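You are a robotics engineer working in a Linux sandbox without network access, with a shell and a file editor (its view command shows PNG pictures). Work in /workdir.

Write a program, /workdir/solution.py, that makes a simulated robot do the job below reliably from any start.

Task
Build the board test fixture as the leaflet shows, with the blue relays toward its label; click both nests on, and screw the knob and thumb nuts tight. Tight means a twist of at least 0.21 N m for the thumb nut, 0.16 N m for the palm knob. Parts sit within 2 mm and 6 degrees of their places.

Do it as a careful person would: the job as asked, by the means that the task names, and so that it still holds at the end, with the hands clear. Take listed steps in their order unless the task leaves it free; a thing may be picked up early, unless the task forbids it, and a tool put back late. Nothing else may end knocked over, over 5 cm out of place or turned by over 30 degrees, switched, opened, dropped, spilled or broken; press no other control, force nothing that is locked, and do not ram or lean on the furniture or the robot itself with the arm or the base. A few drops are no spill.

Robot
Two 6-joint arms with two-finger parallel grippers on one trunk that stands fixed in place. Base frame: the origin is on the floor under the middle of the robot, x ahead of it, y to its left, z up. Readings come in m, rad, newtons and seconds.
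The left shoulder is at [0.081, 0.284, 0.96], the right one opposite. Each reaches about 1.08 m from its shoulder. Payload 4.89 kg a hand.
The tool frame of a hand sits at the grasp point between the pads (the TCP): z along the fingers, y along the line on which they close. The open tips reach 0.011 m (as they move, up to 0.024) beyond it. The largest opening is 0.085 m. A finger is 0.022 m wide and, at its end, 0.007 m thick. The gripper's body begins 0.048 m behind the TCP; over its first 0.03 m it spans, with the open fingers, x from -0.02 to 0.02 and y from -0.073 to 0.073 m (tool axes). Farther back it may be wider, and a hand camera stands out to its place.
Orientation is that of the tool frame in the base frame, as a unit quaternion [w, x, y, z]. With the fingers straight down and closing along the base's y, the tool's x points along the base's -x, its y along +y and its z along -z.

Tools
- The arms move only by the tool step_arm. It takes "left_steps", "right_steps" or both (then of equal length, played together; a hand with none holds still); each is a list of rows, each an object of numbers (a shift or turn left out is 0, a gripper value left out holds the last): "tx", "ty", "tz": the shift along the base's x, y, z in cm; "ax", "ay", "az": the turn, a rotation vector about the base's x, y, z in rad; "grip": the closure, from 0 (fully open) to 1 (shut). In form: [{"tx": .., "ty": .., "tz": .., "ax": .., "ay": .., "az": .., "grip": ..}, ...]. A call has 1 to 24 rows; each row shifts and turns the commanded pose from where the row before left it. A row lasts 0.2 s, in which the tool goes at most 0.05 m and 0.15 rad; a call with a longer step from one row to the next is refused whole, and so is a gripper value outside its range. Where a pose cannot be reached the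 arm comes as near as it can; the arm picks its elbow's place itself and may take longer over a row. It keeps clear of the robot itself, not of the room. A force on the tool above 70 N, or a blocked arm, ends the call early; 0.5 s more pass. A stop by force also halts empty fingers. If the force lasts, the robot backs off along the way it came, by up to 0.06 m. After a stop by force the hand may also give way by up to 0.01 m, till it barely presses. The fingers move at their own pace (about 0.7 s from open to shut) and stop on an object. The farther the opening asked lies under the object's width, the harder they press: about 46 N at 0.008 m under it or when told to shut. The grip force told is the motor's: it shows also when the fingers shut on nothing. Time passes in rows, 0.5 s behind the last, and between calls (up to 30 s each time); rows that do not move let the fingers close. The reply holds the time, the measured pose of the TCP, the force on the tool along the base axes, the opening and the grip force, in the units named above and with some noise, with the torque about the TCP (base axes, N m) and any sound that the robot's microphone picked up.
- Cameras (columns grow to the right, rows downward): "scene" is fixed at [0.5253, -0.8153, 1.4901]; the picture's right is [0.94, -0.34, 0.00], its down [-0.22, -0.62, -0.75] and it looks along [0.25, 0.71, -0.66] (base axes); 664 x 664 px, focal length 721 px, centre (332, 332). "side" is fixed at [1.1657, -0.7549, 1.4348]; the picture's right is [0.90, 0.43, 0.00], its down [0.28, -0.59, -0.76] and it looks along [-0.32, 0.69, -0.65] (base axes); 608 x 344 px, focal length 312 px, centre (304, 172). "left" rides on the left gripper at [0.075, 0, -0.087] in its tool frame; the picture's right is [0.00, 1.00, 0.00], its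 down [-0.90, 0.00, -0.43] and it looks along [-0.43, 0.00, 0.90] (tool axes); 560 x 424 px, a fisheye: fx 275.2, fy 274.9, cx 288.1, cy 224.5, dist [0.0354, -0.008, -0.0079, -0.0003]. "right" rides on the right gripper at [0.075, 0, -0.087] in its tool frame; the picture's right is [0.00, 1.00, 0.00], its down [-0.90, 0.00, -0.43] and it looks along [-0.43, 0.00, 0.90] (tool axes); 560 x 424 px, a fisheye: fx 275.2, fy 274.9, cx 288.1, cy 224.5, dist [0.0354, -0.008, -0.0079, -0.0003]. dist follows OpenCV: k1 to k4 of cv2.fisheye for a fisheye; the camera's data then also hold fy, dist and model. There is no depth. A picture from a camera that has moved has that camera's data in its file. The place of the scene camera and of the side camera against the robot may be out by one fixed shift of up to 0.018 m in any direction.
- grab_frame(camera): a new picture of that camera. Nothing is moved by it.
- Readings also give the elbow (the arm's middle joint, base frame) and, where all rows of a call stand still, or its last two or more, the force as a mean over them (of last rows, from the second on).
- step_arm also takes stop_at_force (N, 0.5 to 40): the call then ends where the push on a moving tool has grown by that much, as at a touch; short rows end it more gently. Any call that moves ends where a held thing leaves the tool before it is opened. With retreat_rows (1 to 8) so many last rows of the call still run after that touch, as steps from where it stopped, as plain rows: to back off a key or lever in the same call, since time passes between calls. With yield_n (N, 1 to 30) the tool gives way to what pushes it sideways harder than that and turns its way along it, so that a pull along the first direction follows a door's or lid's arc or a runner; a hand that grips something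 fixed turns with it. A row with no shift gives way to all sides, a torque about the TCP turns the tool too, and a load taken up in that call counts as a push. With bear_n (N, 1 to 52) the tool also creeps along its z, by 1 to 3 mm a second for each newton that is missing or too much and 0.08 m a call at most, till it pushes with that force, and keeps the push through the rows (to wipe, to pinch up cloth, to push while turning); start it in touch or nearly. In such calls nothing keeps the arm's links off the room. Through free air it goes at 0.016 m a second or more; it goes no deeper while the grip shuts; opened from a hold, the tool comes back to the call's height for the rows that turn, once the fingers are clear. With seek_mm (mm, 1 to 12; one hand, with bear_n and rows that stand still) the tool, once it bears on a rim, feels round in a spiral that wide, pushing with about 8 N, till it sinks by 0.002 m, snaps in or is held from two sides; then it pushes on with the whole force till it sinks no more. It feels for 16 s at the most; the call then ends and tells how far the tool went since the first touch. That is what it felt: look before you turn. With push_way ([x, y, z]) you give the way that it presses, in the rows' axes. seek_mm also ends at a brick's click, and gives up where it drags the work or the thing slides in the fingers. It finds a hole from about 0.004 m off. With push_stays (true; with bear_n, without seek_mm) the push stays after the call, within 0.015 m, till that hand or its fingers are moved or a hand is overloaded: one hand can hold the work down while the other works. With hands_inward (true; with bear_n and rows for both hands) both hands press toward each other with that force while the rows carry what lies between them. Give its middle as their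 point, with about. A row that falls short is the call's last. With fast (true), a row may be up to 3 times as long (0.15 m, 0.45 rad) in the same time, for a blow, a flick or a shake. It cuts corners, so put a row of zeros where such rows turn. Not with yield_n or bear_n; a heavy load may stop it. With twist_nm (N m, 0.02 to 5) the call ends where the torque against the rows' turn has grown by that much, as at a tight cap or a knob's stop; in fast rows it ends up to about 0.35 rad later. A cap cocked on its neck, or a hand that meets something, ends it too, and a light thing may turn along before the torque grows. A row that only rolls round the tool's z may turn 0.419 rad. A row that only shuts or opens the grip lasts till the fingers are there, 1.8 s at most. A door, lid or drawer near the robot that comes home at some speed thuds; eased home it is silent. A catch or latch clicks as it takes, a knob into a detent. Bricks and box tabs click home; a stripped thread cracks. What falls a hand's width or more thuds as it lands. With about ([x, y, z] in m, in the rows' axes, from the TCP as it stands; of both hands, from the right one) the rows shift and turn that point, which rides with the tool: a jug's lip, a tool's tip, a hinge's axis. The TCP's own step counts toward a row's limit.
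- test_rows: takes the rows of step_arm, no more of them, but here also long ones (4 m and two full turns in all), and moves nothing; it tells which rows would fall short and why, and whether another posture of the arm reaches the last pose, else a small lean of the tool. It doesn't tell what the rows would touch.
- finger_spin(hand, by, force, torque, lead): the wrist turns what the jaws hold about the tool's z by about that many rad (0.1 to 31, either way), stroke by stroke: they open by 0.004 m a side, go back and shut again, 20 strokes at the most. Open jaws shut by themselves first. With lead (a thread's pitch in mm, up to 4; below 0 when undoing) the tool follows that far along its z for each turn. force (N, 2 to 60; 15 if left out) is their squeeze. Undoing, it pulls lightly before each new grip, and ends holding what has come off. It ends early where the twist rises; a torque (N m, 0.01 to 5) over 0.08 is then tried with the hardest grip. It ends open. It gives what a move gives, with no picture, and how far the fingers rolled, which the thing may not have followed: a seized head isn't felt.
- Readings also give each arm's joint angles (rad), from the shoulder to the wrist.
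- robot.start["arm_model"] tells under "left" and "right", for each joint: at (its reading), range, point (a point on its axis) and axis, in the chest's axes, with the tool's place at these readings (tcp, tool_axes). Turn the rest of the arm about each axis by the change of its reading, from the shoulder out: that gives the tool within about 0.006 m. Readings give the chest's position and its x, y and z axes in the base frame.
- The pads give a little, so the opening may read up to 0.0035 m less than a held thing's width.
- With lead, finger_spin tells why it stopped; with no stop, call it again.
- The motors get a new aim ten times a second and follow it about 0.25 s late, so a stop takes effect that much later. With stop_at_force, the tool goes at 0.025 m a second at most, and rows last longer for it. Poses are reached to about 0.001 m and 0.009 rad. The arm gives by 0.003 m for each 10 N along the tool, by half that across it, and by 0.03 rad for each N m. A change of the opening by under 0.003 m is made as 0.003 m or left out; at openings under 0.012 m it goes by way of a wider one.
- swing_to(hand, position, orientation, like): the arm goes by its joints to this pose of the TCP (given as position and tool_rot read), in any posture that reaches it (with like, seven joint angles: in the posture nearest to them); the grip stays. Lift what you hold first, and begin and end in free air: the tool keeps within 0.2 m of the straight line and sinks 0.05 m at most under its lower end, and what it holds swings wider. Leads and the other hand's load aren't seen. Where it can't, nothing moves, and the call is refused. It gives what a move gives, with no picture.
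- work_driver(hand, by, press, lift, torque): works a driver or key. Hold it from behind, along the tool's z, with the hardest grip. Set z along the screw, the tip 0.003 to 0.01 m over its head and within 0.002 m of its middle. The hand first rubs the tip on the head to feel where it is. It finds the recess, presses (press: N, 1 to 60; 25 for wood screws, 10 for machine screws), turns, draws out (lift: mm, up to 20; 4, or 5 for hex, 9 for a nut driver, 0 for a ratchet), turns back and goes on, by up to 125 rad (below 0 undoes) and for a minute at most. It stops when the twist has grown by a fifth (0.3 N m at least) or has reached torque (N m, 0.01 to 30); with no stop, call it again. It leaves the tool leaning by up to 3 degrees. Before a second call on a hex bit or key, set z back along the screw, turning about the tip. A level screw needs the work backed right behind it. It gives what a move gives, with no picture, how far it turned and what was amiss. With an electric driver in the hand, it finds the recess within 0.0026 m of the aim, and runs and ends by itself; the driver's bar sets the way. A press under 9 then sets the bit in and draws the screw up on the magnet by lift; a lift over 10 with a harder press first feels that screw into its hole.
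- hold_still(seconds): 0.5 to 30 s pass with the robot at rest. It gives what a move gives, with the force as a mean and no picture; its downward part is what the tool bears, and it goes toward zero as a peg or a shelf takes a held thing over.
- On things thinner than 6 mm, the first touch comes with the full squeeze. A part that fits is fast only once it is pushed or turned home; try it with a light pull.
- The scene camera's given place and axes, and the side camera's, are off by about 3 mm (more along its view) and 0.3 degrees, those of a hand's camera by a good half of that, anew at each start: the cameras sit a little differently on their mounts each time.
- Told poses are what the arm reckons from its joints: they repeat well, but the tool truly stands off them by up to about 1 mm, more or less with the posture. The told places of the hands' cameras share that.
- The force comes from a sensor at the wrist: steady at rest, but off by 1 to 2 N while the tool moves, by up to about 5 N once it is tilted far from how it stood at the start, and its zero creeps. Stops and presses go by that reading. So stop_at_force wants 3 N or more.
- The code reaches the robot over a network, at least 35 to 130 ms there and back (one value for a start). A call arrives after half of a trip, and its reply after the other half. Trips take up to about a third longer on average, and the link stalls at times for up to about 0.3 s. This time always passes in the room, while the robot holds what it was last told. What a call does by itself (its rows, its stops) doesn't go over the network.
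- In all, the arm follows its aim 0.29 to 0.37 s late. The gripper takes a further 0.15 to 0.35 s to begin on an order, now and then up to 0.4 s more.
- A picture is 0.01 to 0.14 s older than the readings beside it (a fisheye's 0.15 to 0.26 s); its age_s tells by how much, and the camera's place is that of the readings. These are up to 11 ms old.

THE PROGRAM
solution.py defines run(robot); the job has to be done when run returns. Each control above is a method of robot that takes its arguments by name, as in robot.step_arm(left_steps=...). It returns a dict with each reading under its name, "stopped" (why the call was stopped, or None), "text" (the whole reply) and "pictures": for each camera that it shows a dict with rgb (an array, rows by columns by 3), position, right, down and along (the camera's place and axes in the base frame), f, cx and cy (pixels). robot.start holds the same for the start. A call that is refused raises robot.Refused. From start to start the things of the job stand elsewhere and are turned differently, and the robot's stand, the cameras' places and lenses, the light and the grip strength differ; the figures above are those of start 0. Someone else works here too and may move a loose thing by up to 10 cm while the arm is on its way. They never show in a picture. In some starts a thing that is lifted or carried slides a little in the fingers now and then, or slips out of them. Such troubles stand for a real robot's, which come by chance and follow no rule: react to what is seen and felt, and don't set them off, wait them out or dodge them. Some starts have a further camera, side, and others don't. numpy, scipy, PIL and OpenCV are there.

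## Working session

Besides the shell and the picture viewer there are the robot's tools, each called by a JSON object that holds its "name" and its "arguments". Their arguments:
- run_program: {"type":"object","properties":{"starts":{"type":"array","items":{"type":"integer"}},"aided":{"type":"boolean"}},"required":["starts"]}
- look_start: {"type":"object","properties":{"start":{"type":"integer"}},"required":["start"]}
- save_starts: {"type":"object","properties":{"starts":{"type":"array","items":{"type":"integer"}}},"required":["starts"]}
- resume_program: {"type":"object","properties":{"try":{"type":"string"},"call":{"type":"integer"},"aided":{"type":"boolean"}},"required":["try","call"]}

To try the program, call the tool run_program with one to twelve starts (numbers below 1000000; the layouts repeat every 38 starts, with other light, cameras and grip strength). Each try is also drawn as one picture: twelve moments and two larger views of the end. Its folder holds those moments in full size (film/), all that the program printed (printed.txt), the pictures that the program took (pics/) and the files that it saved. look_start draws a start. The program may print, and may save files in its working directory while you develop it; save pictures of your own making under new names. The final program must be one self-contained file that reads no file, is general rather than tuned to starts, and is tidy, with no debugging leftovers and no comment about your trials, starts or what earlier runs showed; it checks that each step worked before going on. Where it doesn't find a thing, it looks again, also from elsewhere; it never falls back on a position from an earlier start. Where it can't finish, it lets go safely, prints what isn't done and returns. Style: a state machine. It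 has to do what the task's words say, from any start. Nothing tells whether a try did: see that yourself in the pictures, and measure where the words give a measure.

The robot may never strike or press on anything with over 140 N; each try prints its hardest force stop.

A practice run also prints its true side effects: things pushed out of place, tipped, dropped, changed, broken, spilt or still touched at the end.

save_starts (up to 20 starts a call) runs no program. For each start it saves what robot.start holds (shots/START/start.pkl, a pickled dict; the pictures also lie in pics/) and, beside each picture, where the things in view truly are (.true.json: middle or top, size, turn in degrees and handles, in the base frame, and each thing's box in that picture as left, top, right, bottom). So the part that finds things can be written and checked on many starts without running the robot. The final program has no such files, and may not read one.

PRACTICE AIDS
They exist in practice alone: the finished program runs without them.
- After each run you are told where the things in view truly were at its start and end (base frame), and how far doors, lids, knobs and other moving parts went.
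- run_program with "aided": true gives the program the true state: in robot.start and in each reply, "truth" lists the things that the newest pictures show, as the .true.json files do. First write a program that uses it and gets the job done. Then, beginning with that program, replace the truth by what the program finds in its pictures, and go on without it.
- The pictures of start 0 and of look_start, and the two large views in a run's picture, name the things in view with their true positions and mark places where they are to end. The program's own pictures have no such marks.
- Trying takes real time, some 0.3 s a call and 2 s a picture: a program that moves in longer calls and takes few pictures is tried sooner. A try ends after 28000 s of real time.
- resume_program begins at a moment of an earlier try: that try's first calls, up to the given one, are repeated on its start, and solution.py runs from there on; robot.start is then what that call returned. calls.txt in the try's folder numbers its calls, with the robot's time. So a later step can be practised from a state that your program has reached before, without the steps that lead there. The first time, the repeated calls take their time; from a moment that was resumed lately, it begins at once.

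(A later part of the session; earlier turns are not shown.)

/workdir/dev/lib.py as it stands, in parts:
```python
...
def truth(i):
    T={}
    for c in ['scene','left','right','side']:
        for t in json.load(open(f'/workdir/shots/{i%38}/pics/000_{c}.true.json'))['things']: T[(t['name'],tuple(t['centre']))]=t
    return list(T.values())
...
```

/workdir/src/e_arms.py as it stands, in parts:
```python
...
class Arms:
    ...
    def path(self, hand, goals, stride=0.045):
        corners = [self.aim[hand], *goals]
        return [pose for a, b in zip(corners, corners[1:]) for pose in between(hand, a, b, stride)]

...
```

```bash
cd /workdir && cat src/c_view.py src/e_arms.py
```

```text
# ---------------------------------------------------------------- pictures

MOUNT = frame(np.array([[0, -0.90283, -0.43], [1, 0, 0], [0, -0.43, 0.90283]]), (0.0748, 0, -0.0872))


def sample(image, pixels):
    """Bilinear look-up of an image at an array of (column, row) pairs."""
    grid = pixels.reshape(len(pixels), -1, 2).astype(np.float32)
    values = cv2.remap(image, grid, None, cv2.INTER_LINEAR, borderMode=cv2.BORDER_REPLICATE)
    return values.reshape(pixels.shape[:-1] + image.shape[2:])


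class View:
    """One picture of a hand camera, with its colours taken relative to the bench's grey."""

    def __init__(self, picture, tool, mount, width):
        self.tool, self.width = tool, width
        self.pose = tool @ mount
        self.eye = self.pose[:3, 3]
        self.hand_body = (hand_shape(width), tool)
        self.focal = np.array([picture["f"], picture["fy"]])
        self.centre = np.array([picture["cx"], picture["cy"]])
        self.angles = np.linspace(0, 1.45, 300)
        self.radii = self.angles * np.polyval([*picture["dist"][::-1], 1], self.angles ** 2)
        self.rgb = np.asarray(picture["rgb"])
        self.size = np.array(self.rgb.shape[1::-1])
        self.open = self._open_area()
        self.colour = (self.rgb.astype(np.float32) + 2) / self._bench_grey()
        red, green, blue = cv2.split(self.colour)
        self.contrast = cv2.merge([(red + green + blue) / 3, red - green, blue - green])
        self.paints = {}

    def _open_area(self):
        """The pixels inside the lens's circle that the hand does not cover."""
        columns, rows = np.meshgrid(*map(np.arange, self.size))
        inside = np.hypot(columns - self.centre[0], rows - self.centre[1]) < 1.04 * self.focal[0]
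        return inside & (cv2.dilate(self.drawn(*self.hand_body), np.ones((5, 5))) == 0)

    def _bench_grey(self):
        """The commonest colour of the picture."""
        smooth = cv2.blur(self.rgb.astype(np.float32), (3, 3))[::4, ::4]
        logs = np.log(smooth[self.open[::4, ::4]] + 2)
        tones = np.c_[(logs[:, 0] - logs[:, 1]) / 0.025, (logs[:, 2] - logs[:, 1]) / 0.025, logs[:, 1] / 0.3]
        alike = np.abs(tones[::37, None] - tones[None]).max(-1) < 1
        return np.exp(np.median(logs[alike[alike.sum(1).argmax()]], axis=0))

    def project(self, points):
        local = (points - self.eye) @ self.pose[:3, :3]
        off_axis = np.hypot(local[..., 0], local[..., 1]) + 1e-12
        radius = np.interp(np.arctan2(off_axis, local[..., 2]), self.angles, self.radii)
        return self.centre + self.focal * local[..., :2] * (radius / off_axis)[..., None]

    def rays(self, pixels):
        flat = (pixels - self.centre) / self.focal
        angle = np.interp(np.linalg.norm(flat, axis=-1, keepdims=True), self.radii, self.angles)
        return np.concatenate([unit(flat) * np.sin(angle), np.cos(angle)], -1) @ self.pose[:3, :3].T

    def at_height(self, pixels, height):
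        rays = self.rays(pixels)
        return self.eye + rays * (height - self.eye[2]) / np.minimum(rays[..., 2:], -1e-3)

    def in_frame(self, pixels, border=4):
        inside = ((pixels > border) & (pixels < self.size - 1 - border)).all(-1)
        return inside & (np.linalg.norm(pixels - self.centre, axis=-1) < 1.04 * self.focal[0] - border)

    def shows(self, points):
        pixels = self.project(points)
        cells = np.clip(np.rint(pixels).astype(int), 0, self.size - 1)
        return self.in_frame(pixels) & self.open[cells[..., 1], cells[..., 0]]

    def scale(self, point):
        """Pixels for each metre at a point."""
        return self.focal[0] / np.linalg.norm(point - self.eye)

    def drawn(self, shape, pose, corner=(0, 0), size=None):
        """The silhouette of a body, in the whole picture or in a window of it."""
        mask = np.zeros(tuple(self.size if size is None else size)[::-1], np.uint8)
        for solid in shape.solids:
            pixels = np.rint((self.project(apply(pose, solid.corners)) - corner) * 8).astype(np.int32)
            cv2.fillConvexPoly(mask, cv2.convexHull(pixels), 1, shift=3)
        return mask

    def paint(self, name):
        """How much each pixel looks like a paint, from 0 to 1."""
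        if name not in self.paints:
            red, green, blue = cv2.split(cv2.GaussianBlur(self.colour, (0, 0), 0.7))
            self.paints[name] = (paint_likeness(name, red, green, blue, self.open) * 255).astype(np.uint8)
        return self.paints[name]


def paint_likeness(name, red, green, blue, open_area):
    top = np.maximum(np.maximum(red, green), blue) + 0.08
    warm, yellow = (red - green) / top, (green - blue) / top
    if name == "red":
        return ramp(warm, 0.2, 0.45) * ramp(yellow, 0.15, 0.08)
    if name == "orange":
        return ramp(warm, 0.25, 0.4) * ramp(yellow, 0.06, 0.13)
    if name == "brass":
        return ramp(yellow, 0.17, 0.33) * ramp(warm, 0, 0.08) * ramp(warm - yellow, 0.08, 0)
    if name == "green":
        return ramp(-warm, 0.12, 0.3) * ramp(yellow, 0.03, 0.15)
    if name == "blue":
        return ramp(-yellow, 0.13, 0.28) * ramp(-warm, 0.05, 0.13)
    if name == "slate":
        return ramp(-warm - yellow, 0.04, 0.11) * ramp(-yellow, 0.3, 0.2)
    if name == "beige":
        return ramp(yellow, 0.08, 0.18) * ramp(yellow, 0.5, 0.38) * ramp(warm, 0.02, 0.07) * ramp(warm, 0.3, 0.2)
    if name == "cream":
        return ramp(warm + yellow, 0.05, 0.12) * ramp(warm + yellow, 0.45, 0.3)
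    plain = ramp(np.abs(warm) + np.abs(yellow), 0.3, 0.2)
    if name == "black":
        return ramp(top, 0.75, 0.5) * plain
    return ramp(green, 1.05, 1.3) * plain


# ---------------------------------------------------------------- fitting a shape to pictures

def seen_edges(view, shape, pose, others):
    """The edge points that a view shows: index, paint on either side, and weight."""
    points = apply(pose, shape.points)
    to_eye = unit(apply(inverse(pose), view.eye) - shape.points)
    front_a, front_b = (shape.face_a * to_eye).sum(1), (shape.face_b * to_eye).sum(1)
    outline = front_a * front_b < 0
    inner = (shape.sharp | shape.marked) & (np.minimum(front_a, front_b) > 0.2)
    index = np.flatnonzero((outline | inner) & view.in_frame(view.project(points)))
    pixels, normals = edge_pixels(view, shape, pose, index)
    rays = view.rays(np.concatenate([pixels, pixels - 2 * normals, pixels + 2 * normals]))
    hits = first_hits([(shape, pose), *others], view.eye, rays)
    depth, paint, owner = (values.reshape(3, -1) for values in hits)
    distance = np.linalg.norm(points[index] - view.eye, axis=1)
    crowded = ((owner[1:] > 0) & (depth[1:] < distance - 4 * MM)).any(0)
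    seen = (depth[0] > distance - 0.6 * MM) & ~crowded
    paint = np.where((owner[1:] == 0) & (paint[1] != paint[2]), paint[1:], "")
    weight = np.where((paint != "").any(0) | shape.marked[index], 1.0, 0.3)
    seen &= (hits[1].reshape(3, -1)[1:] != UNTRACKED).all(0) | (owner[1:] > 0).any(0)
    return index[seen], paint[:, seen], weight[seen]


def edge_pixels(view, shape, pose, index):
    points = shape.points[index]
    pixels = view.project(apply(pose, points))
    along = unit(view.project(apply(pose, points + 1e-4 * shape.along[index])) - pixels)
    return pixels, along[:, ::-1] * (1, -1)


def edge_offsets(view, pixels, normals, paints, reach):
    """How far along its normal each edge lies in the picture, and how plain it is there."""
    half = int(2 * reach) + 4
    steps = np.arange(-half, half + 1) * 0.5
    line = pixels[:, None] + steps[:, None] * normals[:, None]
    beside = (normals[:, ::-1] * (1, -1))[:, None]
    profile = sum(sample(view.contrast, line + k * beside) for k in (-1, 0, 1)) / 3
    change = profile[:, 4:] + profile[:, 3:-1] - profile[:, 1:-3] - profile[:, :-4]
    slope = np.linalg.norm(change, axis=-1)[:, 1:-1] / 3
    likeness = np.zeros(line.shape[:2])
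    for side, sign in zip(paints, (1, -1)):
        for name in set(side) - {""}:
            likeness[side == name] += sign / 255 * sample(view.paint(name), line[side == name])
    agrees = np.clip(likeness[:, :-8] - likeness[:, 8:], -0.2, 1)
    before, here, after = slope[:, :-2], slope[:, 1:-1], slope[:, 2:]
    steps = steps[4:-4]
    plain = here ** 2 / (here ** 2 + 0.025 ** 2) * ((here >= before) & (here > after))
    merit = plain * here ** 0.3 * (0.35 + agrees) * np.exp(-0.7 * (steps / reach) ** 2)
    best = np.arange(len(pixels)), merit.argmax(1)
    bend = np.minimum(before[best] + after[best] - 2 * here[best], -1e-6)
    return steps[best[1]] + np.clip(0.25 * (before[best] - after[best]) / bend, -0.3, 0.3), plain[best]


def leeway(shifts, turns, axes=np.eye(3)):
    """The weight of a prior pose that may be off by so many mm and degrees along given axes."""
    basis = np.kron(np.eye(2), axes)
    spread = np.r_[np.multiply(shifts, MM), np.multiply(turns, DEG)]
    return basis @ np.diag(spread ** -2.0) @ basis.T


FREE = leeway((20, 20, 20), (30, 30, 30))
LEVEL = leeway((20, 20, 0.5), (0.1, 0.1, 30))


def fit(shape, pose, views, prior=LEVEL, search=4 * MM, others=(), anchor=None, with_hand=True):
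    """Moves a pose until the shape's edges lie on the pictures' edges."""
    anchor = pose if anchor is None else anchor
    edges, bloom = {}, 0.0
    for stage, share in enumerate((1, 0.7, 0.45, 0.25, 0.1, 0)):
        rows, offsets, weights, tolerances = [], [], [], []
        for view in views:
            if stage % 2 == 0:
                edges[view] = seen_edges(view, shape, pose, [view.hand_body] * with_hand + list(others))
            index, paints, weight = edges[view]
            if len(index) < 3:
                continue
            reach = np.clip(share * search * view.scale(pose[:3, 3]), 1.5, 40)
            pixels, normals = edge_pixels(view, shape, pose, index)
            offset, plain = edge_offsets(view, pixels, normals, paints, reach)
            points = apply(pose, shape.points[index])
            pull = ((view.project(points[:, None] + 1e-5 * np.eye(3)) - pixels[:, None])
                    * normals[:, None]).sum(-1) / 1e-5
            outward = (paints[0] != "") * 1.0 - (paints[1] != "")
            rows.append(np.c_[pull, np.cross(points - pose[:3, 3], pull), outward])
            offsets.append(offset - bloom * outward)
            weights.append(weight * plain * min(1, 60 / weight.sum()) / 0.5 ** 2)
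            tolerances.append(np.full(len(index), 0.2 + 0.25 * reach))
        if not rows:
            break
        rows, offsets, weights, tolerances = map(np.concatenate, (rows, offsets, weights, tolerances))
        stiffness = np.pad(prior, (0, 1))
        stiffness[6, 6] = 0.15 ** -2 if share < 0.2 else 1e6
        back, step = np.r_[gap(pose, anchor), -bloom], np.zeros(7)
        for slack in (3, 2, 1, 1):
            weighted = rows.T * weights / (1 + ((offsets - rows @ step) / (slack * tolerances)) ** 2) ** 2
            step = np.linalg.solve(weighted @ rows + stiffness, weighted @ offsets + stiffness @ back)
        pose, bloom = nudged(pose, step), bloom + step[6]
    return pose


# ---------------------------------------------------------------- arms

DOWN = frame(np.diag([-1.0, 1.0, -1.0]))
SIDE = {"left": 1, "right": -1}
ARM_AXIS = {hand: np.array([0.06, 0.42 * SIDE[hand], 0.96]) for hand in HANDS}
ARM_LENGTH, ARM_OFFSET, WRIST_LINK, TOOL_LINK = 0.816, 0.134, 0.1, 0.242
ROLL_LIMIT = 2.9


class Posture:
    """How an arm stands for one tool pose or a stack of them."""

    def __init__(self, hand, tools):
        pointing, back = tools[..., :3, 2], -tools[..., :3, 0]
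        self.wrist = tools[..., :3, 3] - TOOL_LINK * pointing
        out = self.wrist - ARM_AXIS[hand]
        radius = np.maximum(np.hypot(out[..., 0], out[..., 1]), 0.14)
        self.azimuth = np.arctan2(out[..., 1], out[..., 0]) + SIDE[hand] * np.arcsin(ARM_OFFSET / radius)
        leftward = np.stack([-np.sin(self.azimuth), np.cos(self.azimuth), 0 * radius], -1)
        ahead = unit(np.cross(pointing, leftward))
        self.bend = self.wrist - WRIST_LINK * ahead
        self.forearm = self.bend + SIDE[hand] * ARM_OFFSET * leftward
        span = np.linalg.norm(self.forearm - ARM_AXIS[hand], axis=-1)
        self.slack = np.minimum(ARM_LENGTH - span, np.minimum(span - 0.14, radius - 0.27))
        self.roll = np.arctan2(-(np.cross(ahead, back) * pointing).sum(-1), (ahead * back).sum(-1))


def tool_pose(at, heading=0.0, lean=(0, 0, 0)):
    return shift(at) @ turn(lean) @ turn(Z * heading) @ DOWN


def tool_coordinates(hand, tool):
    """Position, heading as wound up in the wrist, and lean of a tool pose."""
    upright = aligned(tool, Z, -Z)
    posture = Posture(hand, tool)
    wound = posture.azimuth + posture.roll
    heading = np.arctan2(-upright[1, 0], -upright[0, 0])
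    heading = wound + (heading - wound + np.pi) % (2 * np.pi) - np.pi
    return np.r_[tool[:3, 3], heading, gap(upright, tool)[3:]]


def between(hand, start, goal, stride=0.045):
    """Poses from one to another in steps that fit a row and keep the wrist in its range."""
    a, b = tool_coordinates(hand, start), tool_coordinates(hand, goal)
    turning = np.hypot(b[3] - a[3], np.linalg.norm(b[4:] - a[4:])) + 0.4 * np.linalg.norm(b[4:] - a[4:])
    count = int(max(np.linalg.norm(b[:3] - a[:3]) / stride, turning / 0.148)) + 1
    return [tool_pose(c[:3], c[3], c[4:]) for c in np.linspace(a, b, count + 1)[1:]]


def within_reach(hand, tool):
    """Draws a pose in toward the shoulder until the arm reaches it."""
    for _ in range(4):
        lacking = 0.002 - Posture(hand, tool).slack
        inward = (ARM_AXIS[hand] - tool[:3, 3]) * (1, 1, 0)
        if lacking > 0:
            tool = shift(unit(inward) * lacking * np.sign(np.linalg.norm(inward) - 0.55)) @ tool
    return tool


class Arms:
    """The robot's controls in terms of tool poses."""

    def __init__(self, robot):
        self.robot, self.reading = robot, robot.start
        self.aim = {hand: self.tool(hand) for hand in HANDS}
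        self.mount = dict.fromkeys(HANDS, MOUNT)
        self.told_mounts = {hand: [] for hand in HANDS}

    def tool(self, hand):
        rot = Rotation.from_quat(np.roll(self.reading[hand + "_tool_rot"], -1)).as_matrix()
        return frame(rot, self.reading[hand + "_position"])

    def width(self, hand):
        return self.reading[hand + "_gripper_width"]

    def force(self, hand):
        return np.array(self.reading[hand + "_wrist_force"])

    def torque(self, hand):
        return np.array(self.reading[hand + "_wrist_torque"])

    def call(self, control, **arguments):
        """Runs a control and tells why it stopped early, if it did."""
        self.reading = getattr(self.robot, control)(**arguments)
        for hand in HANDS:
            off = gap(self.aim[hand], self.tool(hand))
            strayed = np.linalg.norm(off[:3]) > 1.5 * MM or np.linalg.norm(off[3:]) > 1.5 * DEG
            self.aim[hand] = nudged(self.aim[hand], off if strayed else 0.5 * off)
        return self.reading["stopped"]

    def path(self, hand, goals, stride=0.045):
        corners = [self.aim[hand], *goals]
        return [pose for a, b in zip(corners, corners[1:]) for pose in between(hand, a, b, stride)]

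    def play(self, paths, **options):
        """Moves the hands through lists of poses, a row for each."""
        for first in range(0, max(map(len, paths.values())), 24):
            count = min(24, max(map(len, paths.values())) - first)
            steps = {hand + "_steps": [self._row(hand, path[min(first + k, len(path) - 1)]) for k in range(count)]
                     for hand, path in paths.items()}
            stopped = self.call("step_arm", **steps, **options)
            if stopped:
                return stopped
        return None

    def _row(self, hand, pose):
        step = gap(self.aim[hand], pose)
        step /= max(1, np.linalg.norm(step[:3]) / 0.0499, np.linalg.norm(step[3:]) / 0.1499)
        self.aim[hand] = nudged(self.aim[hand], step)
        return dict(zip(("tx", "ty", "tz", "ax", "ay", "az"), map(float, step * (100, 100, 100, 1, 1, 1))))

    def move(self, hand, *goals, stride=0.045, **options):
        path = self.path(hand, goals, stride)
        return self.play({hand: path + path[-1:]}, **options)

    def jaws(self, hand, width):
        return self.call("step_arm", **{hand + "_steps": [{"grip": float(np.clip(1 - width / OPEN, 0, 1))}]})

    def look(self, hand):
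        picture = self.robot.grab_frame(camera=hand)["pictures"][hand]
        axes = np.column_stack([picture[name] for name in ("right", "down", "along")])
        told = frame(Rotation.from_matrix(axes).as_matrix(), picture["position"])
        self.told_mounts[hand].append(gap(MOUNT, inverse(self.tool(hand)) @ told))
        tool = told @ inverse(nudged(MOUNT, np.median(self.told_mounts[hand], axis=0)))
        return View(picture, tool, self.mount[hand], self.width(hand))
```

```bash
cd /workdir && cat dev/lib.py dev/rec.py dev/meas.py dev/m.py dev/mont.py; cat solution.py
```

```text
import glob,pickle,json,time,sys
for _f in sorted(glob.glob('/workdir/src/*.py')): exec(compile(open(_f).read(),_f,'exec'))
np.set_printoptions(precision=2,suppress=True,linewidth=170)
def told(p): return frame(Rotation.from_matrix(np.c_[p['right'],p['down'],p['along']]).as_matrix(),p['position'])
def truth(i):
    T={}
    for c in ['scene','left','right','side']:
        for t in json.load(open(f'/workdir/shots/{i%38}/pics/000_{c}.true.json'))['things']: T[(t['name'],tuple(t['centre']))]=t
    return list(T.values())
def overlay(view,bodies,size=420,others=None,pad=8,box=None,hand=True,text=''):
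    pts=[]
    for k,(s,p) in enumerate(bodies):
        idx,pa,w=seen_edges(view,s,p,[view.hand_body]*hand+(others if others is not None else bodies[:k]+bodies[k+1:]))
        pts.append(np.c_[view.project(apply(p,s.points[idx])),w])
    pts=np.vstack(pts) if pts else np.zeros((0,3))
    if box is None:
        c=np.clip(view.project(apply(bodies[0][1],bodies[0][0].corners)),0,view.size)
        lo,hi=c.min(0)-pad,c.max(0)+pad;m=(lo+hi)/2;r=(hi-lo).max()/2;box=(*(m-r),*(m+r))
    sc=size/(box[2]-box[0])
    im=cv2.warpAffine(view.rgb,np.array([[sc,0,-sc*box[0]],[0,sc,-sc*box[1]]]),(size,int(round(sc*(box[3]-box[1])))),flags=cv2.INTER_CUBIC)
    for x,y,w in pts: cv2.circle(im,(int((x-box[0])*sc*8),int((y-box[1])*sc*8)),8 if sc>1.5 else 4,(255,0,255) if w==1 else (0,255,255),-1,cv2.LINE_AA,3)
    cv2.putText(im,text,(4,14),0,.45,(255,255,0),1)
    return im
def save(ims,cols=4,f='/workdir/v/a.png'):
    ims=list(ims);H=max(i.shape[0] for i in ims);W=max(i.shape[1] for i in ims)
    ims=[np.pad(i,((0,H-i.shape[0]),(0,W-i.shape[1]),(0,0))) for i in ims]
    while len(ims)%cols: ims.append(ims[0]*0)
    cv2.imwrite(f,np.vstack([np.hstack(ims[i:i+cols]) for i in range(0,len(ims),cols)])[...,::-1])
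import pickle,time
class Rec:
    """Wraps the robot and records every call and reply."""
    def __init__(s,robot): s._r=robot;s.start=robot.start;s.Refused=robot.Refused;s.f=open('rec.pkl','wb');s.n=0;pickle.dump(('start',{},robot.start),s.f)
    def __getattr__(s,name):
        def call(**k):
            r=getattr(s._r,name)(**k);s.n+=1;pickle.dump((name,k,r),s.f);s.f.flush();return r
        return call
def read(run):
    import glob
    f=open(glob.glob(f'/workdir/runs/{int(run):03d}_*/rec.pkl')[0],'rb');L=[]
    while True:
        try: L.append(pickle.load(f))
        except Exception: return L
from lib import *
from scipy.optimize import least_squares
def views_of(P,ids,mount):
    return [View(P[i]['pic'],told(P[i]['pic'])@inverse(MOUNT),mount,P[i]['read'][P[i]['hand']+'_gripper_width']) for i in ids]
def bundle(make,par,pose,views,free_mount=False,zsig=0.3,reaches=(6,4,3,2,1.5,1.5),others=(),psig=2.):
    keys=list(par);x=np.array([par[k] for k in keys],float);x0=x.copy();p0=pose.copy()
    mount=inverse(views[0].tool)@views[0].pose
    for reach in reaches:
        sh=make(**dict(zip(keys,x)));ds=[]
        for j in range(len(x)):
            for e in(1e-3,-1e-3):
                s2=make(**dict(zip(keys,x+np.eye(len(x))[j]*e)))
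                if len(s2.points)==len(sh.points): ds.append((s2.points-sh.points)/e);break
        ds=np.array(ds).reshape(len(x),-1,3) if len(x) else np.zeros((0,len(sh.points),3));obs=[]
        for v in views:
            idx,pa,w=seen_edges(v,sh,pose,[v.hand_body,*others]);px,n=edge_pixels(v,sh,pose,idx);o,pl=edge_offsets(v,px,n,pa,reach)
            obs.append((idx,px+n*o[:,None],n,np.sqrt(w*pl)))
        def res(y):
            ps=nudged(pose,y[:6]*1e-3);m=nudged(mount,y[6:12]*1e-3);out=[];dx=y[12:12+len(x)];dv=y[12+len(x):].reshape(-1,3)
            for v,(idx,t,n,w),d in zip(views,obs,dv):
                v.pose=v.tool@m;v.eye=v.pose[:3,3]+d*1e-3
                out.append(((v.project(apply(ps,sh.points[idx]+np.tensordot(dx,ds[:,idx],1)))-t)*n).sum(1)*w)
            g=gap(p0,ps)*1e3
            out+=[[g[2]/zsig,g[3]/1,g[4]/1,g[5]/300],(x+dx-x0)/psig*.3,dv.ravel()/.3,gap(MOUNT,m)*1e3/np.array([5,5,5,5,5,5]) if free_mount else y[6:12]*100]
            return np.concatenate(out)
        y=least_squares(res,np.zeros(12+len(x)+3*len(views)),loss='soft_l1',f_scale=max(.3,reach/4),max_nfev=25).x;r=res(y)
        pose=nudged(pose,y[:6]*1e-3);mount=nudged(mount,y[6:12]*1e-3);x=x+y[12:12+len(x)]
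    print(make.__name__,'mad %.2f'%np.median(abs(r)),'pose',pose[:3,3]*1e3,gap(np.eye(4),pose)[3:]/DEG,{k:round(float(v),2) for k,v in zip(keys,x)}, gap(MOUNT,mount)*1e3 if free_mount else '')
    return make(**dict(zip(keys,x))),pose,mount
def at(x,y,yaw,z=BENCH): return shift((x,y,z))@turn(Z*yaw*DEG)
import sys,cv2,numpy as np
# usage: m.py out scale cols [crop x0,y0,x1,y1 or -] files...
out,sc,cols,crop=sys.argv[1],float(sys.argv[2]),int(sys.argv[3]),sys.argv[4]
ims=[]
for f in sys.argv[5:]:
    im=cv2.imread(f)
    if crop!='-':
        x0,y0,x1,y1=map(int,crop.split(','));im=im[y0:y1,x0:x1]
    im=cv2.resize(im,None,fx=sc,fy=sc,interpolation=cv2.INTER_CUBIC if sc>=1 else cv2.INTER_AREA)
    if ims: im=cv2.resize(im,ims[0].shape[1::-1])
    cv2.putText(im,f.split('/')[-1][:-4],(5,15),0,0.5,(0,255,255),1);ims.append(im)
while len(ims)%cols: ims.append(ims[0]*0)
cv2.imwrite(out,np.vstack([np.hstack(ims[i:i+cols]) for i in range(0,len(ims),cols)]))
import pickle,cv2,numpy as np,sys
def load(i): return pickle.load(open(f'/workdir/shots/{i}/start.pkl','rb'))
if __name__=='__main__':
    for k in range(0,36,6):
        ims=[]
        for i in range(k,k+6):
            im=load(i)['pictures']['scene']['rgb'].copy()
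            im=cv2.resize(im,(664,664))
            cv2.putText(im,str(i),(10,40),0,1.2,(255,255,0),2)
            ims.append(im)
        M=np.vstack([np.hstack(ims[:3]),np.hstack(ims[3:])])
        cv2.imwrite(f'/workdir/v/scene{k}.png',M[...,::-1])
    for i in range(40):
        s=load(i);print(i,{c:(p['rgb'].shape[:2],p['f'],np.round(p['position'],2).tolist()) for c,p in s['pictures'].items()},s['chest position'])
import sys;sys.path.insert(0,'/workdir/dev')
from lib import *
from rec import Rec
def run(robot):
    T=robot.start['truth'];A=Arms(Rec(robot))
    lean=Y*15*DEG
    for l,r in(((.45,.2),(.42,-.6)),((.72,.25),(.72,-.5)),((.72,.25),(.68,-.15)),((.45,.25),(.45,-.2))):
        P={h:A.path(h,[tool_pose((*p,1.04),0,lean)]) for h,p in zip(HANDS,(l,r))}
        s=A.play({h:p+p[-1:] for h,p in P.items()})
        if s: print(s)
        for h in HANDS: A.look(h)
    C=np.array([t['centre'][:2] for t in T]);c=C.mean(0);u=np.linalg.svd(C-c)[2][0];u*=np.sign(u[1]);f=np.array([u[1],-u[0]])
    a,b=(C-c)@u,(C-c)@f
    for h,us in(('left',(a.max()-.05,a.max()-.27)),('right',(a.max()-.5,a.max()-.72,a.max()-.9))):
        for k,x in enumerate(us):
            for y in (b.min()+.1,b.max()-.1)[::1-2*(k%2)]:
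                g=within_reach(h,tool_pose((*(c+u*x+f*y),.91)))
                s=A.move(h,g);e=gap(g,A.tool(h))*1e3
                if s or abs(e[:3]).max()>1: print(s,e)
                A.look(h)
        A.move(h,tool_pose((.45,.25*SIDE[h],1.04)))
```

View /workdir/start0/pics/000_scene.png

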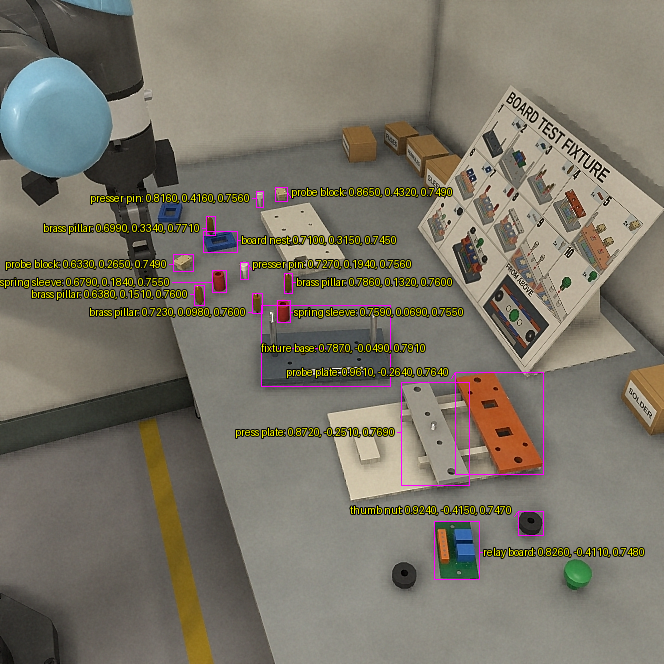

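```bash
cd /workdir && python3 -c "
import sys;sys.path.insert(0,'dev')
from lib import *
for t in truth(0): print(t)
"; ls runs/005_start1 runs/005_start1/pics; cat runs/005_start1/printed.txt | head; ls runs/003_start0/pics runs/004_start11/pics | head -150 | tr '\n' ' '
```

```text
{'name': 'fixture base', 'centre': [0.787, -0.049, 0.791], 'size': [0.19, 0.1, 0.103], 'yaw': -16.0, 'tilt': 0, 'foot_top_z': [0.74, 0.843], 'box': [259, 142, 320, 196]}
{'name': 'relay board', 'centre': [0.826, -0.411, 0.748], 'size': [0.076, 0.044, 0.017], 'yaw': 70.0, 'tilt': 0, 'foot_top_z': [0.74, 0.757], 'box': [220, 251, 255, 280]}
{'name': 'brass pillar', 'centre': [0.699, 0.334, 0.771], 'size': [0.014, 0.012, 0.04], 'yaw': -49.0, 'tilt': 0, 'foot_top_z': [0.751, 0.791]}
{'name': 'brass pillar', 'centre': [0.786, 0.132, 0.76], 'size': [0.014, 0.012, 0.04], 'yaw': -132.0, 'tilt': 0, 'foot_top_z': [0.74, 0.78], 'box': [309, 138, 313, 147]}
{'name': 'brass pillar', 'centre': [0.723, 0.098, 0.76], 'size': [0.014, 0.012, 0.04], 'yaw': 93.0, 'tilt': 0, 'foot_top_z': [0.74, 0.78]}
{'name': 'brass pillar', 'centre': [0.638, 0.151, 0.76], 'size': [0.014, 0.012, 0.04], 'yaw': 19.0, 'tilt': 0, 'foot_top_z': [0.74, 0.78]}
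{'name': 'probe plate', 'centre': [0.961, -0.264, 0.764], 'size': [0.17, 0.058, 0.008], 'yaw': -98.0, 'tilt': 0, 'foot_top_z': [0.76, 0.768], 'box': [282, 210, 335, 264]}
{'name': 'press plate', 'centre': [0.872, -0.251, 0.769], 'size': [0.17, 0.04, 0.019], 'yaw': -98.0, 'tilt': 0, 'foot_top_z': [0.76, 0.779], 'box': [258, 199, 305, 246]}
{'name': 'probe block', 'centre': [0.633, 0.265, 0.749], 'size': [0.02, 0.028, 0.018], 'yaw': 123.0, 'tilt': 0, 'foot_top_z': [0.74, 0.757], 'box': [287, 116, 294, 122]}
{'name': 'spring sleeve', 'centre': [0.759, 0.069, 0.755], 'size': [0.02, 0.02, 0.03], 'yaw': -101.0, 'tilt': 0, 'foot_top_z': [0.74, 0.77], 'box': [294, 146, 300, 156]}
{'name': 'presser pin', 'centre': [0.816, 0.416, 0.756], 'size': [0.014, 0.014, 0.032], 'yaw': -131.0, 'tilt': 0, 'foot_top_z': [0.74, 0.772]}
{'name': 'probe block', 'centre': [0.865, 0.432, 0.749], 'size': [0.02, 0.028, 0.018], 'yaw': -3.0, 'tilt': 0, 'foot_top_z': [0.74, 0.757]}
{'name': 'spring sleeve', 'centre': [0.679, 0.184, 0.755], 'size': [0.02, 0.02, 0.03], 'yaw': 175.0, 'tilt': 0, 'foot_top_z': [0.74, 0.77], 'box': [289, 126, 294, 135]}
{'name': 'presser pin', 'centre': [0.727, 0.194, 0.756], 'size': [0.014, 0.014, 0.032], 'yaw': 142.0, 'tilt': 0, 'foot_top_z': [0.74, 0.772]}
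{'name': 'board nest', 'centre': [0.71, 0.315, 0.745], 'size': [0.04, 0.054, 0.011], 'yaw': -90.0, 'tilt': 0, 'foot_top_z': [0.74, 0.751], 'box': [304, 114, 320, 123]}
{'name': 'thumb nut', 'centre': [0.924, -0.415, 0.747], 'size': [0.028, 0.028, 0.015], 'yaw': 111.0, 'tilt': 0, 'foot_top_z': [0.74, 0.755], 'box': [264, 273, 276, 286]}
runs/005_start1:
calls.txt
film
film.png
pics
printed.txt
rec.pkl
solution.py

runs/005_start1/pics:
000_left.json
000_left.png
000_right.json
000_right.png
000_scene.json
000_scene.png
000_side.json
000_side.png
002_left.json
002_left.png
003_right.json
003_right.png
006_left.json
006_left.png
007_right.json
007_right.png
009_left.json
009_left.png
010_right.json
010_right.png
013_left.json
013_left.png
014_right.json
014_right.png
016_left.json
016_left.png
018_left.json
018_left.png
021_left.json
021_left.png
023_left.json
023_left.png
027_right.json
027_right.png
029_right.json
029_right.png
032_right.json
032_right.png
034_right.json
034_right.png
036_right.json
036_right.png
039_right.json
039_right.png
runs/003_start0/pics: 000_left.json 000_left.png 000_right.json 000_right.png 000_scene.json 000_scene.png 000_side.json 000_side.png 003_left.json 003_left.png 006_left.json 006_left.png 008_left.json 008_left.png 010_left.json 010_left.png 012_left.json 012_left.png 014_left.json 014_left.png 018_left.json 018_left.png 020_left.json 020_left.png 023_left.json 023_left.png 025_left.json 025_left.png 027_left.json 027_left.png 030_left.json 030_left.png 032_left.json 032_left.png 034_right.json 034_right.png 037_right.json 037_right.png 039_right.json 039_right.png  runs/004_start11/pics: 000_left.json 000_left.png 000_right.json 000_right.png 000_scene.json 000_scene.png 000_side.json 000_side.png 005_left.json 005_left.png 007_left.json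 007_left.png 009_left.json 009_left.png 014_left.json 014_left.png 017_left.json 017_left.png 019_left.json 019_left.png 024_left.json 024_left.png 026_left.json 026_left.png 029_left.json 029_left.png 034_left.json 034_left.png 036_left.json 036_left.png 038_left.json 038_left.png 044_left.json 044_left.png 046_left.json 046_left.png 048_left.json 048_left.png 054_left.json 054_left.png 056_left.json 056_left.png 058_left.json 058_left.png 061_left.json 061_left.png 063_left.json 063_left.png 070_right.json 070_right.png 072_right.json 072_right.png 074_right.json 074_right.png 079_right.json 079_right.png 082_right.json 082_right.png 084_right.json 084_right.png 089_right.json 089_right.png 091_right.json 091_right.png 094_right.json 094_right.png 099_right.json 099_right.png 101_right.json 101_right.png 103_right.json 103_right.png 108_right.json 108_right.png 111_right.json 111_right.png 113_right.json 113_right.png 135_right.json 135_right.png 140_right.json 140_right.png 144_right.json 144_right.png 149_right.json 149_right.png 153_right.json 153_right.png 158_right.json 158_right.png 
```

```bash
cd /workdir && python3 dev/m.py v/a.png 0.8 4 - runs/005_start2/pics/0{0[2-9],1[0-4]}_{left,right}.png 2>/dev/null || python3 dev/m.py v/a.png 0.8 4 - $(ls runs/005_start2/pics/*.png | tail -18 | head -16); cat dev/meas2.py dev/meas3.py | head -80
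```

```text
from meas import *
import inspect
def df(f): return {k:v.default for k,v in inspect.signature(f).parameters.items()}
P=pickle.load(open('runs/004_start11/pics.pkl','rb'));ML,MR=pickle.load(open('dev/m11.pkl','rb'))
ims=[]
def base(ph=85,sh=19,nd=3.8,nh=25):
    S=[box('slate',190,100,0,16)];h=16
    for k in(1,-1): S+=[lathe('white',[(h,10),(ph-1,10),(ph,8.4)],(k*74,0)),lathe('white',[(ph,6),(103,6)],(k*74,0)),lathe('brass',[(h,8),(sh,8)],(k*31,0)),lathe('black',[(sh,nd),(nh,nd)],(k*31,0))]
    return Shape(S,[circle(6.5,h,(i*52,j*19)) for i in(1,-1) for j in(1,-1)]+[rectangle(110,11,h,(0,-41))])
V=views_of(P,range(15,20),ML)
s,p,ML=bundle(base,df(base),at(.7955,.082,-.86),V,True,reaches=(2,1.5,1.5,1.5))
c=V[0].project(apply(p,np.array([.031,0,.02])));ims+=[overlay(V[0],[(s,p)],280,box=(*(c-16),*(c+16)))]
def probe(wx=23,wl=16.4,ww=20.4,t=8):
    return Shape([box('orange',170,58,0,t)],[circle(6.7,t,(i*52,j*19)) for i in(1,-1) for j in(1,-1)]+[circle(10.6,t,(i*74,0)) for i in(1,-1)]+[rectangle(wl,ww,t,(i*wx,0)) for i in(1,-1)])
V=views_of(P,(23,24,25,26,27,28),MR)
s,p,MR=bundle(probe,df(probe),at(.9097,-.2658,-82.1,.76),V,True,reaches=(4,2,1.5,1.5),zsig=.1)
def board(t=1.6,hx=31,hd=4.4,rx=10,ry=-9,rl=15,rw=19,rh=16.6,ty=15.5,tl=40,tw=9,th=11.6):
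    return Shape([box('green',76,44,0,t),box('orange',tl,tw,t,th,(0,ty))]+[box('blue',rl,rw,t,rh,(i*rx,ry)) for i in(1,-1)],[circle(hd,t,(i*hx,0)) for i in(1,-1)])
def pillar(d=13.86,a=7,b=33,sd=6,c=1.5,td=4):
    return Shape([lathe('brass',[(a,d),(b,d)],sides=6),lathe('brass',[(0,td),(c,sd),(a,sd)]),lathe('brass',[(b,sd),(40-c,sd),(40,td)])])
def sleeve(d=20,h=30,hd=10.8): return Shape([lathe('red',[(0,d),(h,d)])],[circle(hd,h)])
def block(l=20,w=28,a=10,b=16,fl=16,fw=20,c=1):
    return Shape([box('beige',l,w,a,b),Solid([rectangle(fl-2*c,fw-2*c,0),rectangle(fl,fw,1.5),rectangle(fl,fw,a)],'beige')])
def pin(d=14,a=22,sd=7,td=4,c=3,e=.6): return Shape([lathe('white',[(a,d),(32-e,d),(32,d-2*e)]),lathe('white',[(0,td),(c,sd),(a,sd)])])
def nest(l=40,w=54,h=11,rl=28,rw=42): return Shape([box('blue',l,w,0,h)],[rectangle(rl,rw,h)])
def nut(d=28,a=4,h=15,cd=16,hd=8): return Shape([lathe('black',[(a,d),(h,d)],sides=12),lathe('black',[(0,cd),(a,cd)])],[circle(hd,h)])
def knob(d=30,a=18,b=28,h=32,td=14,nd=15): return Shape([lathe('green',[(a,d),(b,d),(h,td)],sides=12),lathe('green',[(0,nd),(a,nd)])])
for f,ids,M,ps in((board,(20,21,22,32,34),MR,at(.676,-.044,104)),(pillar,(0,1,2,3,4,5,7),ML,at(.62,.313,-102)),(pillar,(15,16,17),ML,at(.868,-.048,144)),(sleeve,(0,1,2,3,4,5),ML,at(.601,.277,6)),(block,(2,4,5,6,7,8),ML,at(.675,.352,80)),(pin,(9,10,11),ML,at(.823,.415,0)),(nest,(13,14,10),ML,at(.928,.448,-111)),(nut,(29,),MR,at(.637,-.362,-70)),(knob,(32,33,34,20,21),MR,at(.7448,-.1078,0)),(knob,(15,16,17),ML,at(.7448,-.1078,0))):
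    V=views_of(P,ids,M)
    if f is knob: ps=fit(knob(),ps,V,search=12*MM)
    s,p,_=bundle(f,df(f),ps,V,reaches=(4,3,2,1.5,1.5));ims+=[overlay(v,[(s,p)],280) for v in (V[0],V[-1])]
save(ims,6)
pickle.dump((ML,MR),open('dev/m11.pkl','wb'))
for M,ids in((ML,(0,1,2,4)),(MR,(29,31,35,36,37,38,39))):
  for i in ids:
    v=views_of(P,[i],M)[0];p=fit(*v.hand_body,[v],leeway((5,5,5),(.01,.01,.01)),with_hand=False);print(i,v.width,(inverse(v.tool)@p)[:3,3]*1e3)
from meas import *
from mont import load
import inspect
def df(f): return {k:v.default for k,v in inspect.signature(f).parameters.items()}
P=pickle.load(open('runs/004_start11/pics.pkl','rb'));ML,MR=pickle.load(open('dev/m11.pkl','rb'))
ims=[]
for M,i in((ML,1),(MR,31),(MR,37)):
    v=views_of(P,[i],M)[0]
    def pads(t=7.4,l=22,c=3,tl=17,ln=37.5):
        half,tip=v.width*500,tip_length(v.width)*1e3
        return Shape([Solid([rectangle(a,t,z,(0,s*(half+t/2))) for z,a in((tip-ln,l),(tip-c,l),(tip,tl))],'black') for s in(1,-1)]+[s for s in v.hand_body[0].solids if s.paint=='link'])
    s,p,_=bundle(pads,df(pads),v.tool,[v],reaches=(3,2,1.5,1.5),zsig=3);print((inverse(v.tool)@p)[:3,3]*1e3)
    x=130 if i!=37 else 185
    ims.append(overlay(v,[(s,p)],420,box=(x,245,x+100,375),hand=False))
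im=v.rgb.copy();im[~v.open]//=2;im[~v.open,0]+=80;ims.append(im)
save(ims,4)
O=[]
for i in range(40):
    s=load(i)
    for h in HANDS:
        p=s['pictures'][h];v=View(p,told(p)@inverse(MOUNT),MOUNT,s[h+'_gripper_width'])
        q=fit(*v.hand_body,[v],leeway((3,3,3),(.01,.01,.01)),6*MM,with_hand=False);O.append((inverse(v.tool)@q)[:3,3]*1e3)
O=np.array(O);print(O[::2].mean(0),O[1::2].mean(0),O.std(0),abs(O).max(0))
def ortho(v,x0,x1,y0,y1,z,r=.0005):
    Xs,Ys=np.meshgrid(np.arange(x1,x0,-r),np.arange(y1,y0,-r),indexing='ij')
    return sample(v.rgb,v.project(np.stack([Xs,Ys,Xs*0+z],-1)))
def orthoT(v,T,x0,x1,y0,y1,z,r=.0005):
    Ys,Xs=np.meshgrid(np.arange(y1,y0,-r),np.arange(x0,x1,r),indexing='ij')
    return sample(v.rgb,v.project(apply(T,np.stack([Xs,Ys,Xs*0+z],-1))))
T=at(.90916,-.26569,-82.09);v=views_of(P,[27,30,26],MR)
a=[orthoT(v[0],T,-.1,.1,-.25,.05,.004),orthoT(v[0],T,-.1,.1,-.25,.05,.02),orthoT(v[1],T,-.1,.1,-.25,.05,.004),orthoT(v[1],T,-.1,.1,-.25,.05,.02)]
v=views_of(P,[15,10],ML)
a+=[ortho(w,.7,.86,.15,.37,.754).transpose(1,0,2) for w in v]
cv2.imwrite('v/b.png',np.hstack([np.pad(i,((0,601-i.shape[0]),(0,0),(0,0))) for i in a])[...,::-1]);print([i.shape for i in a])
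```

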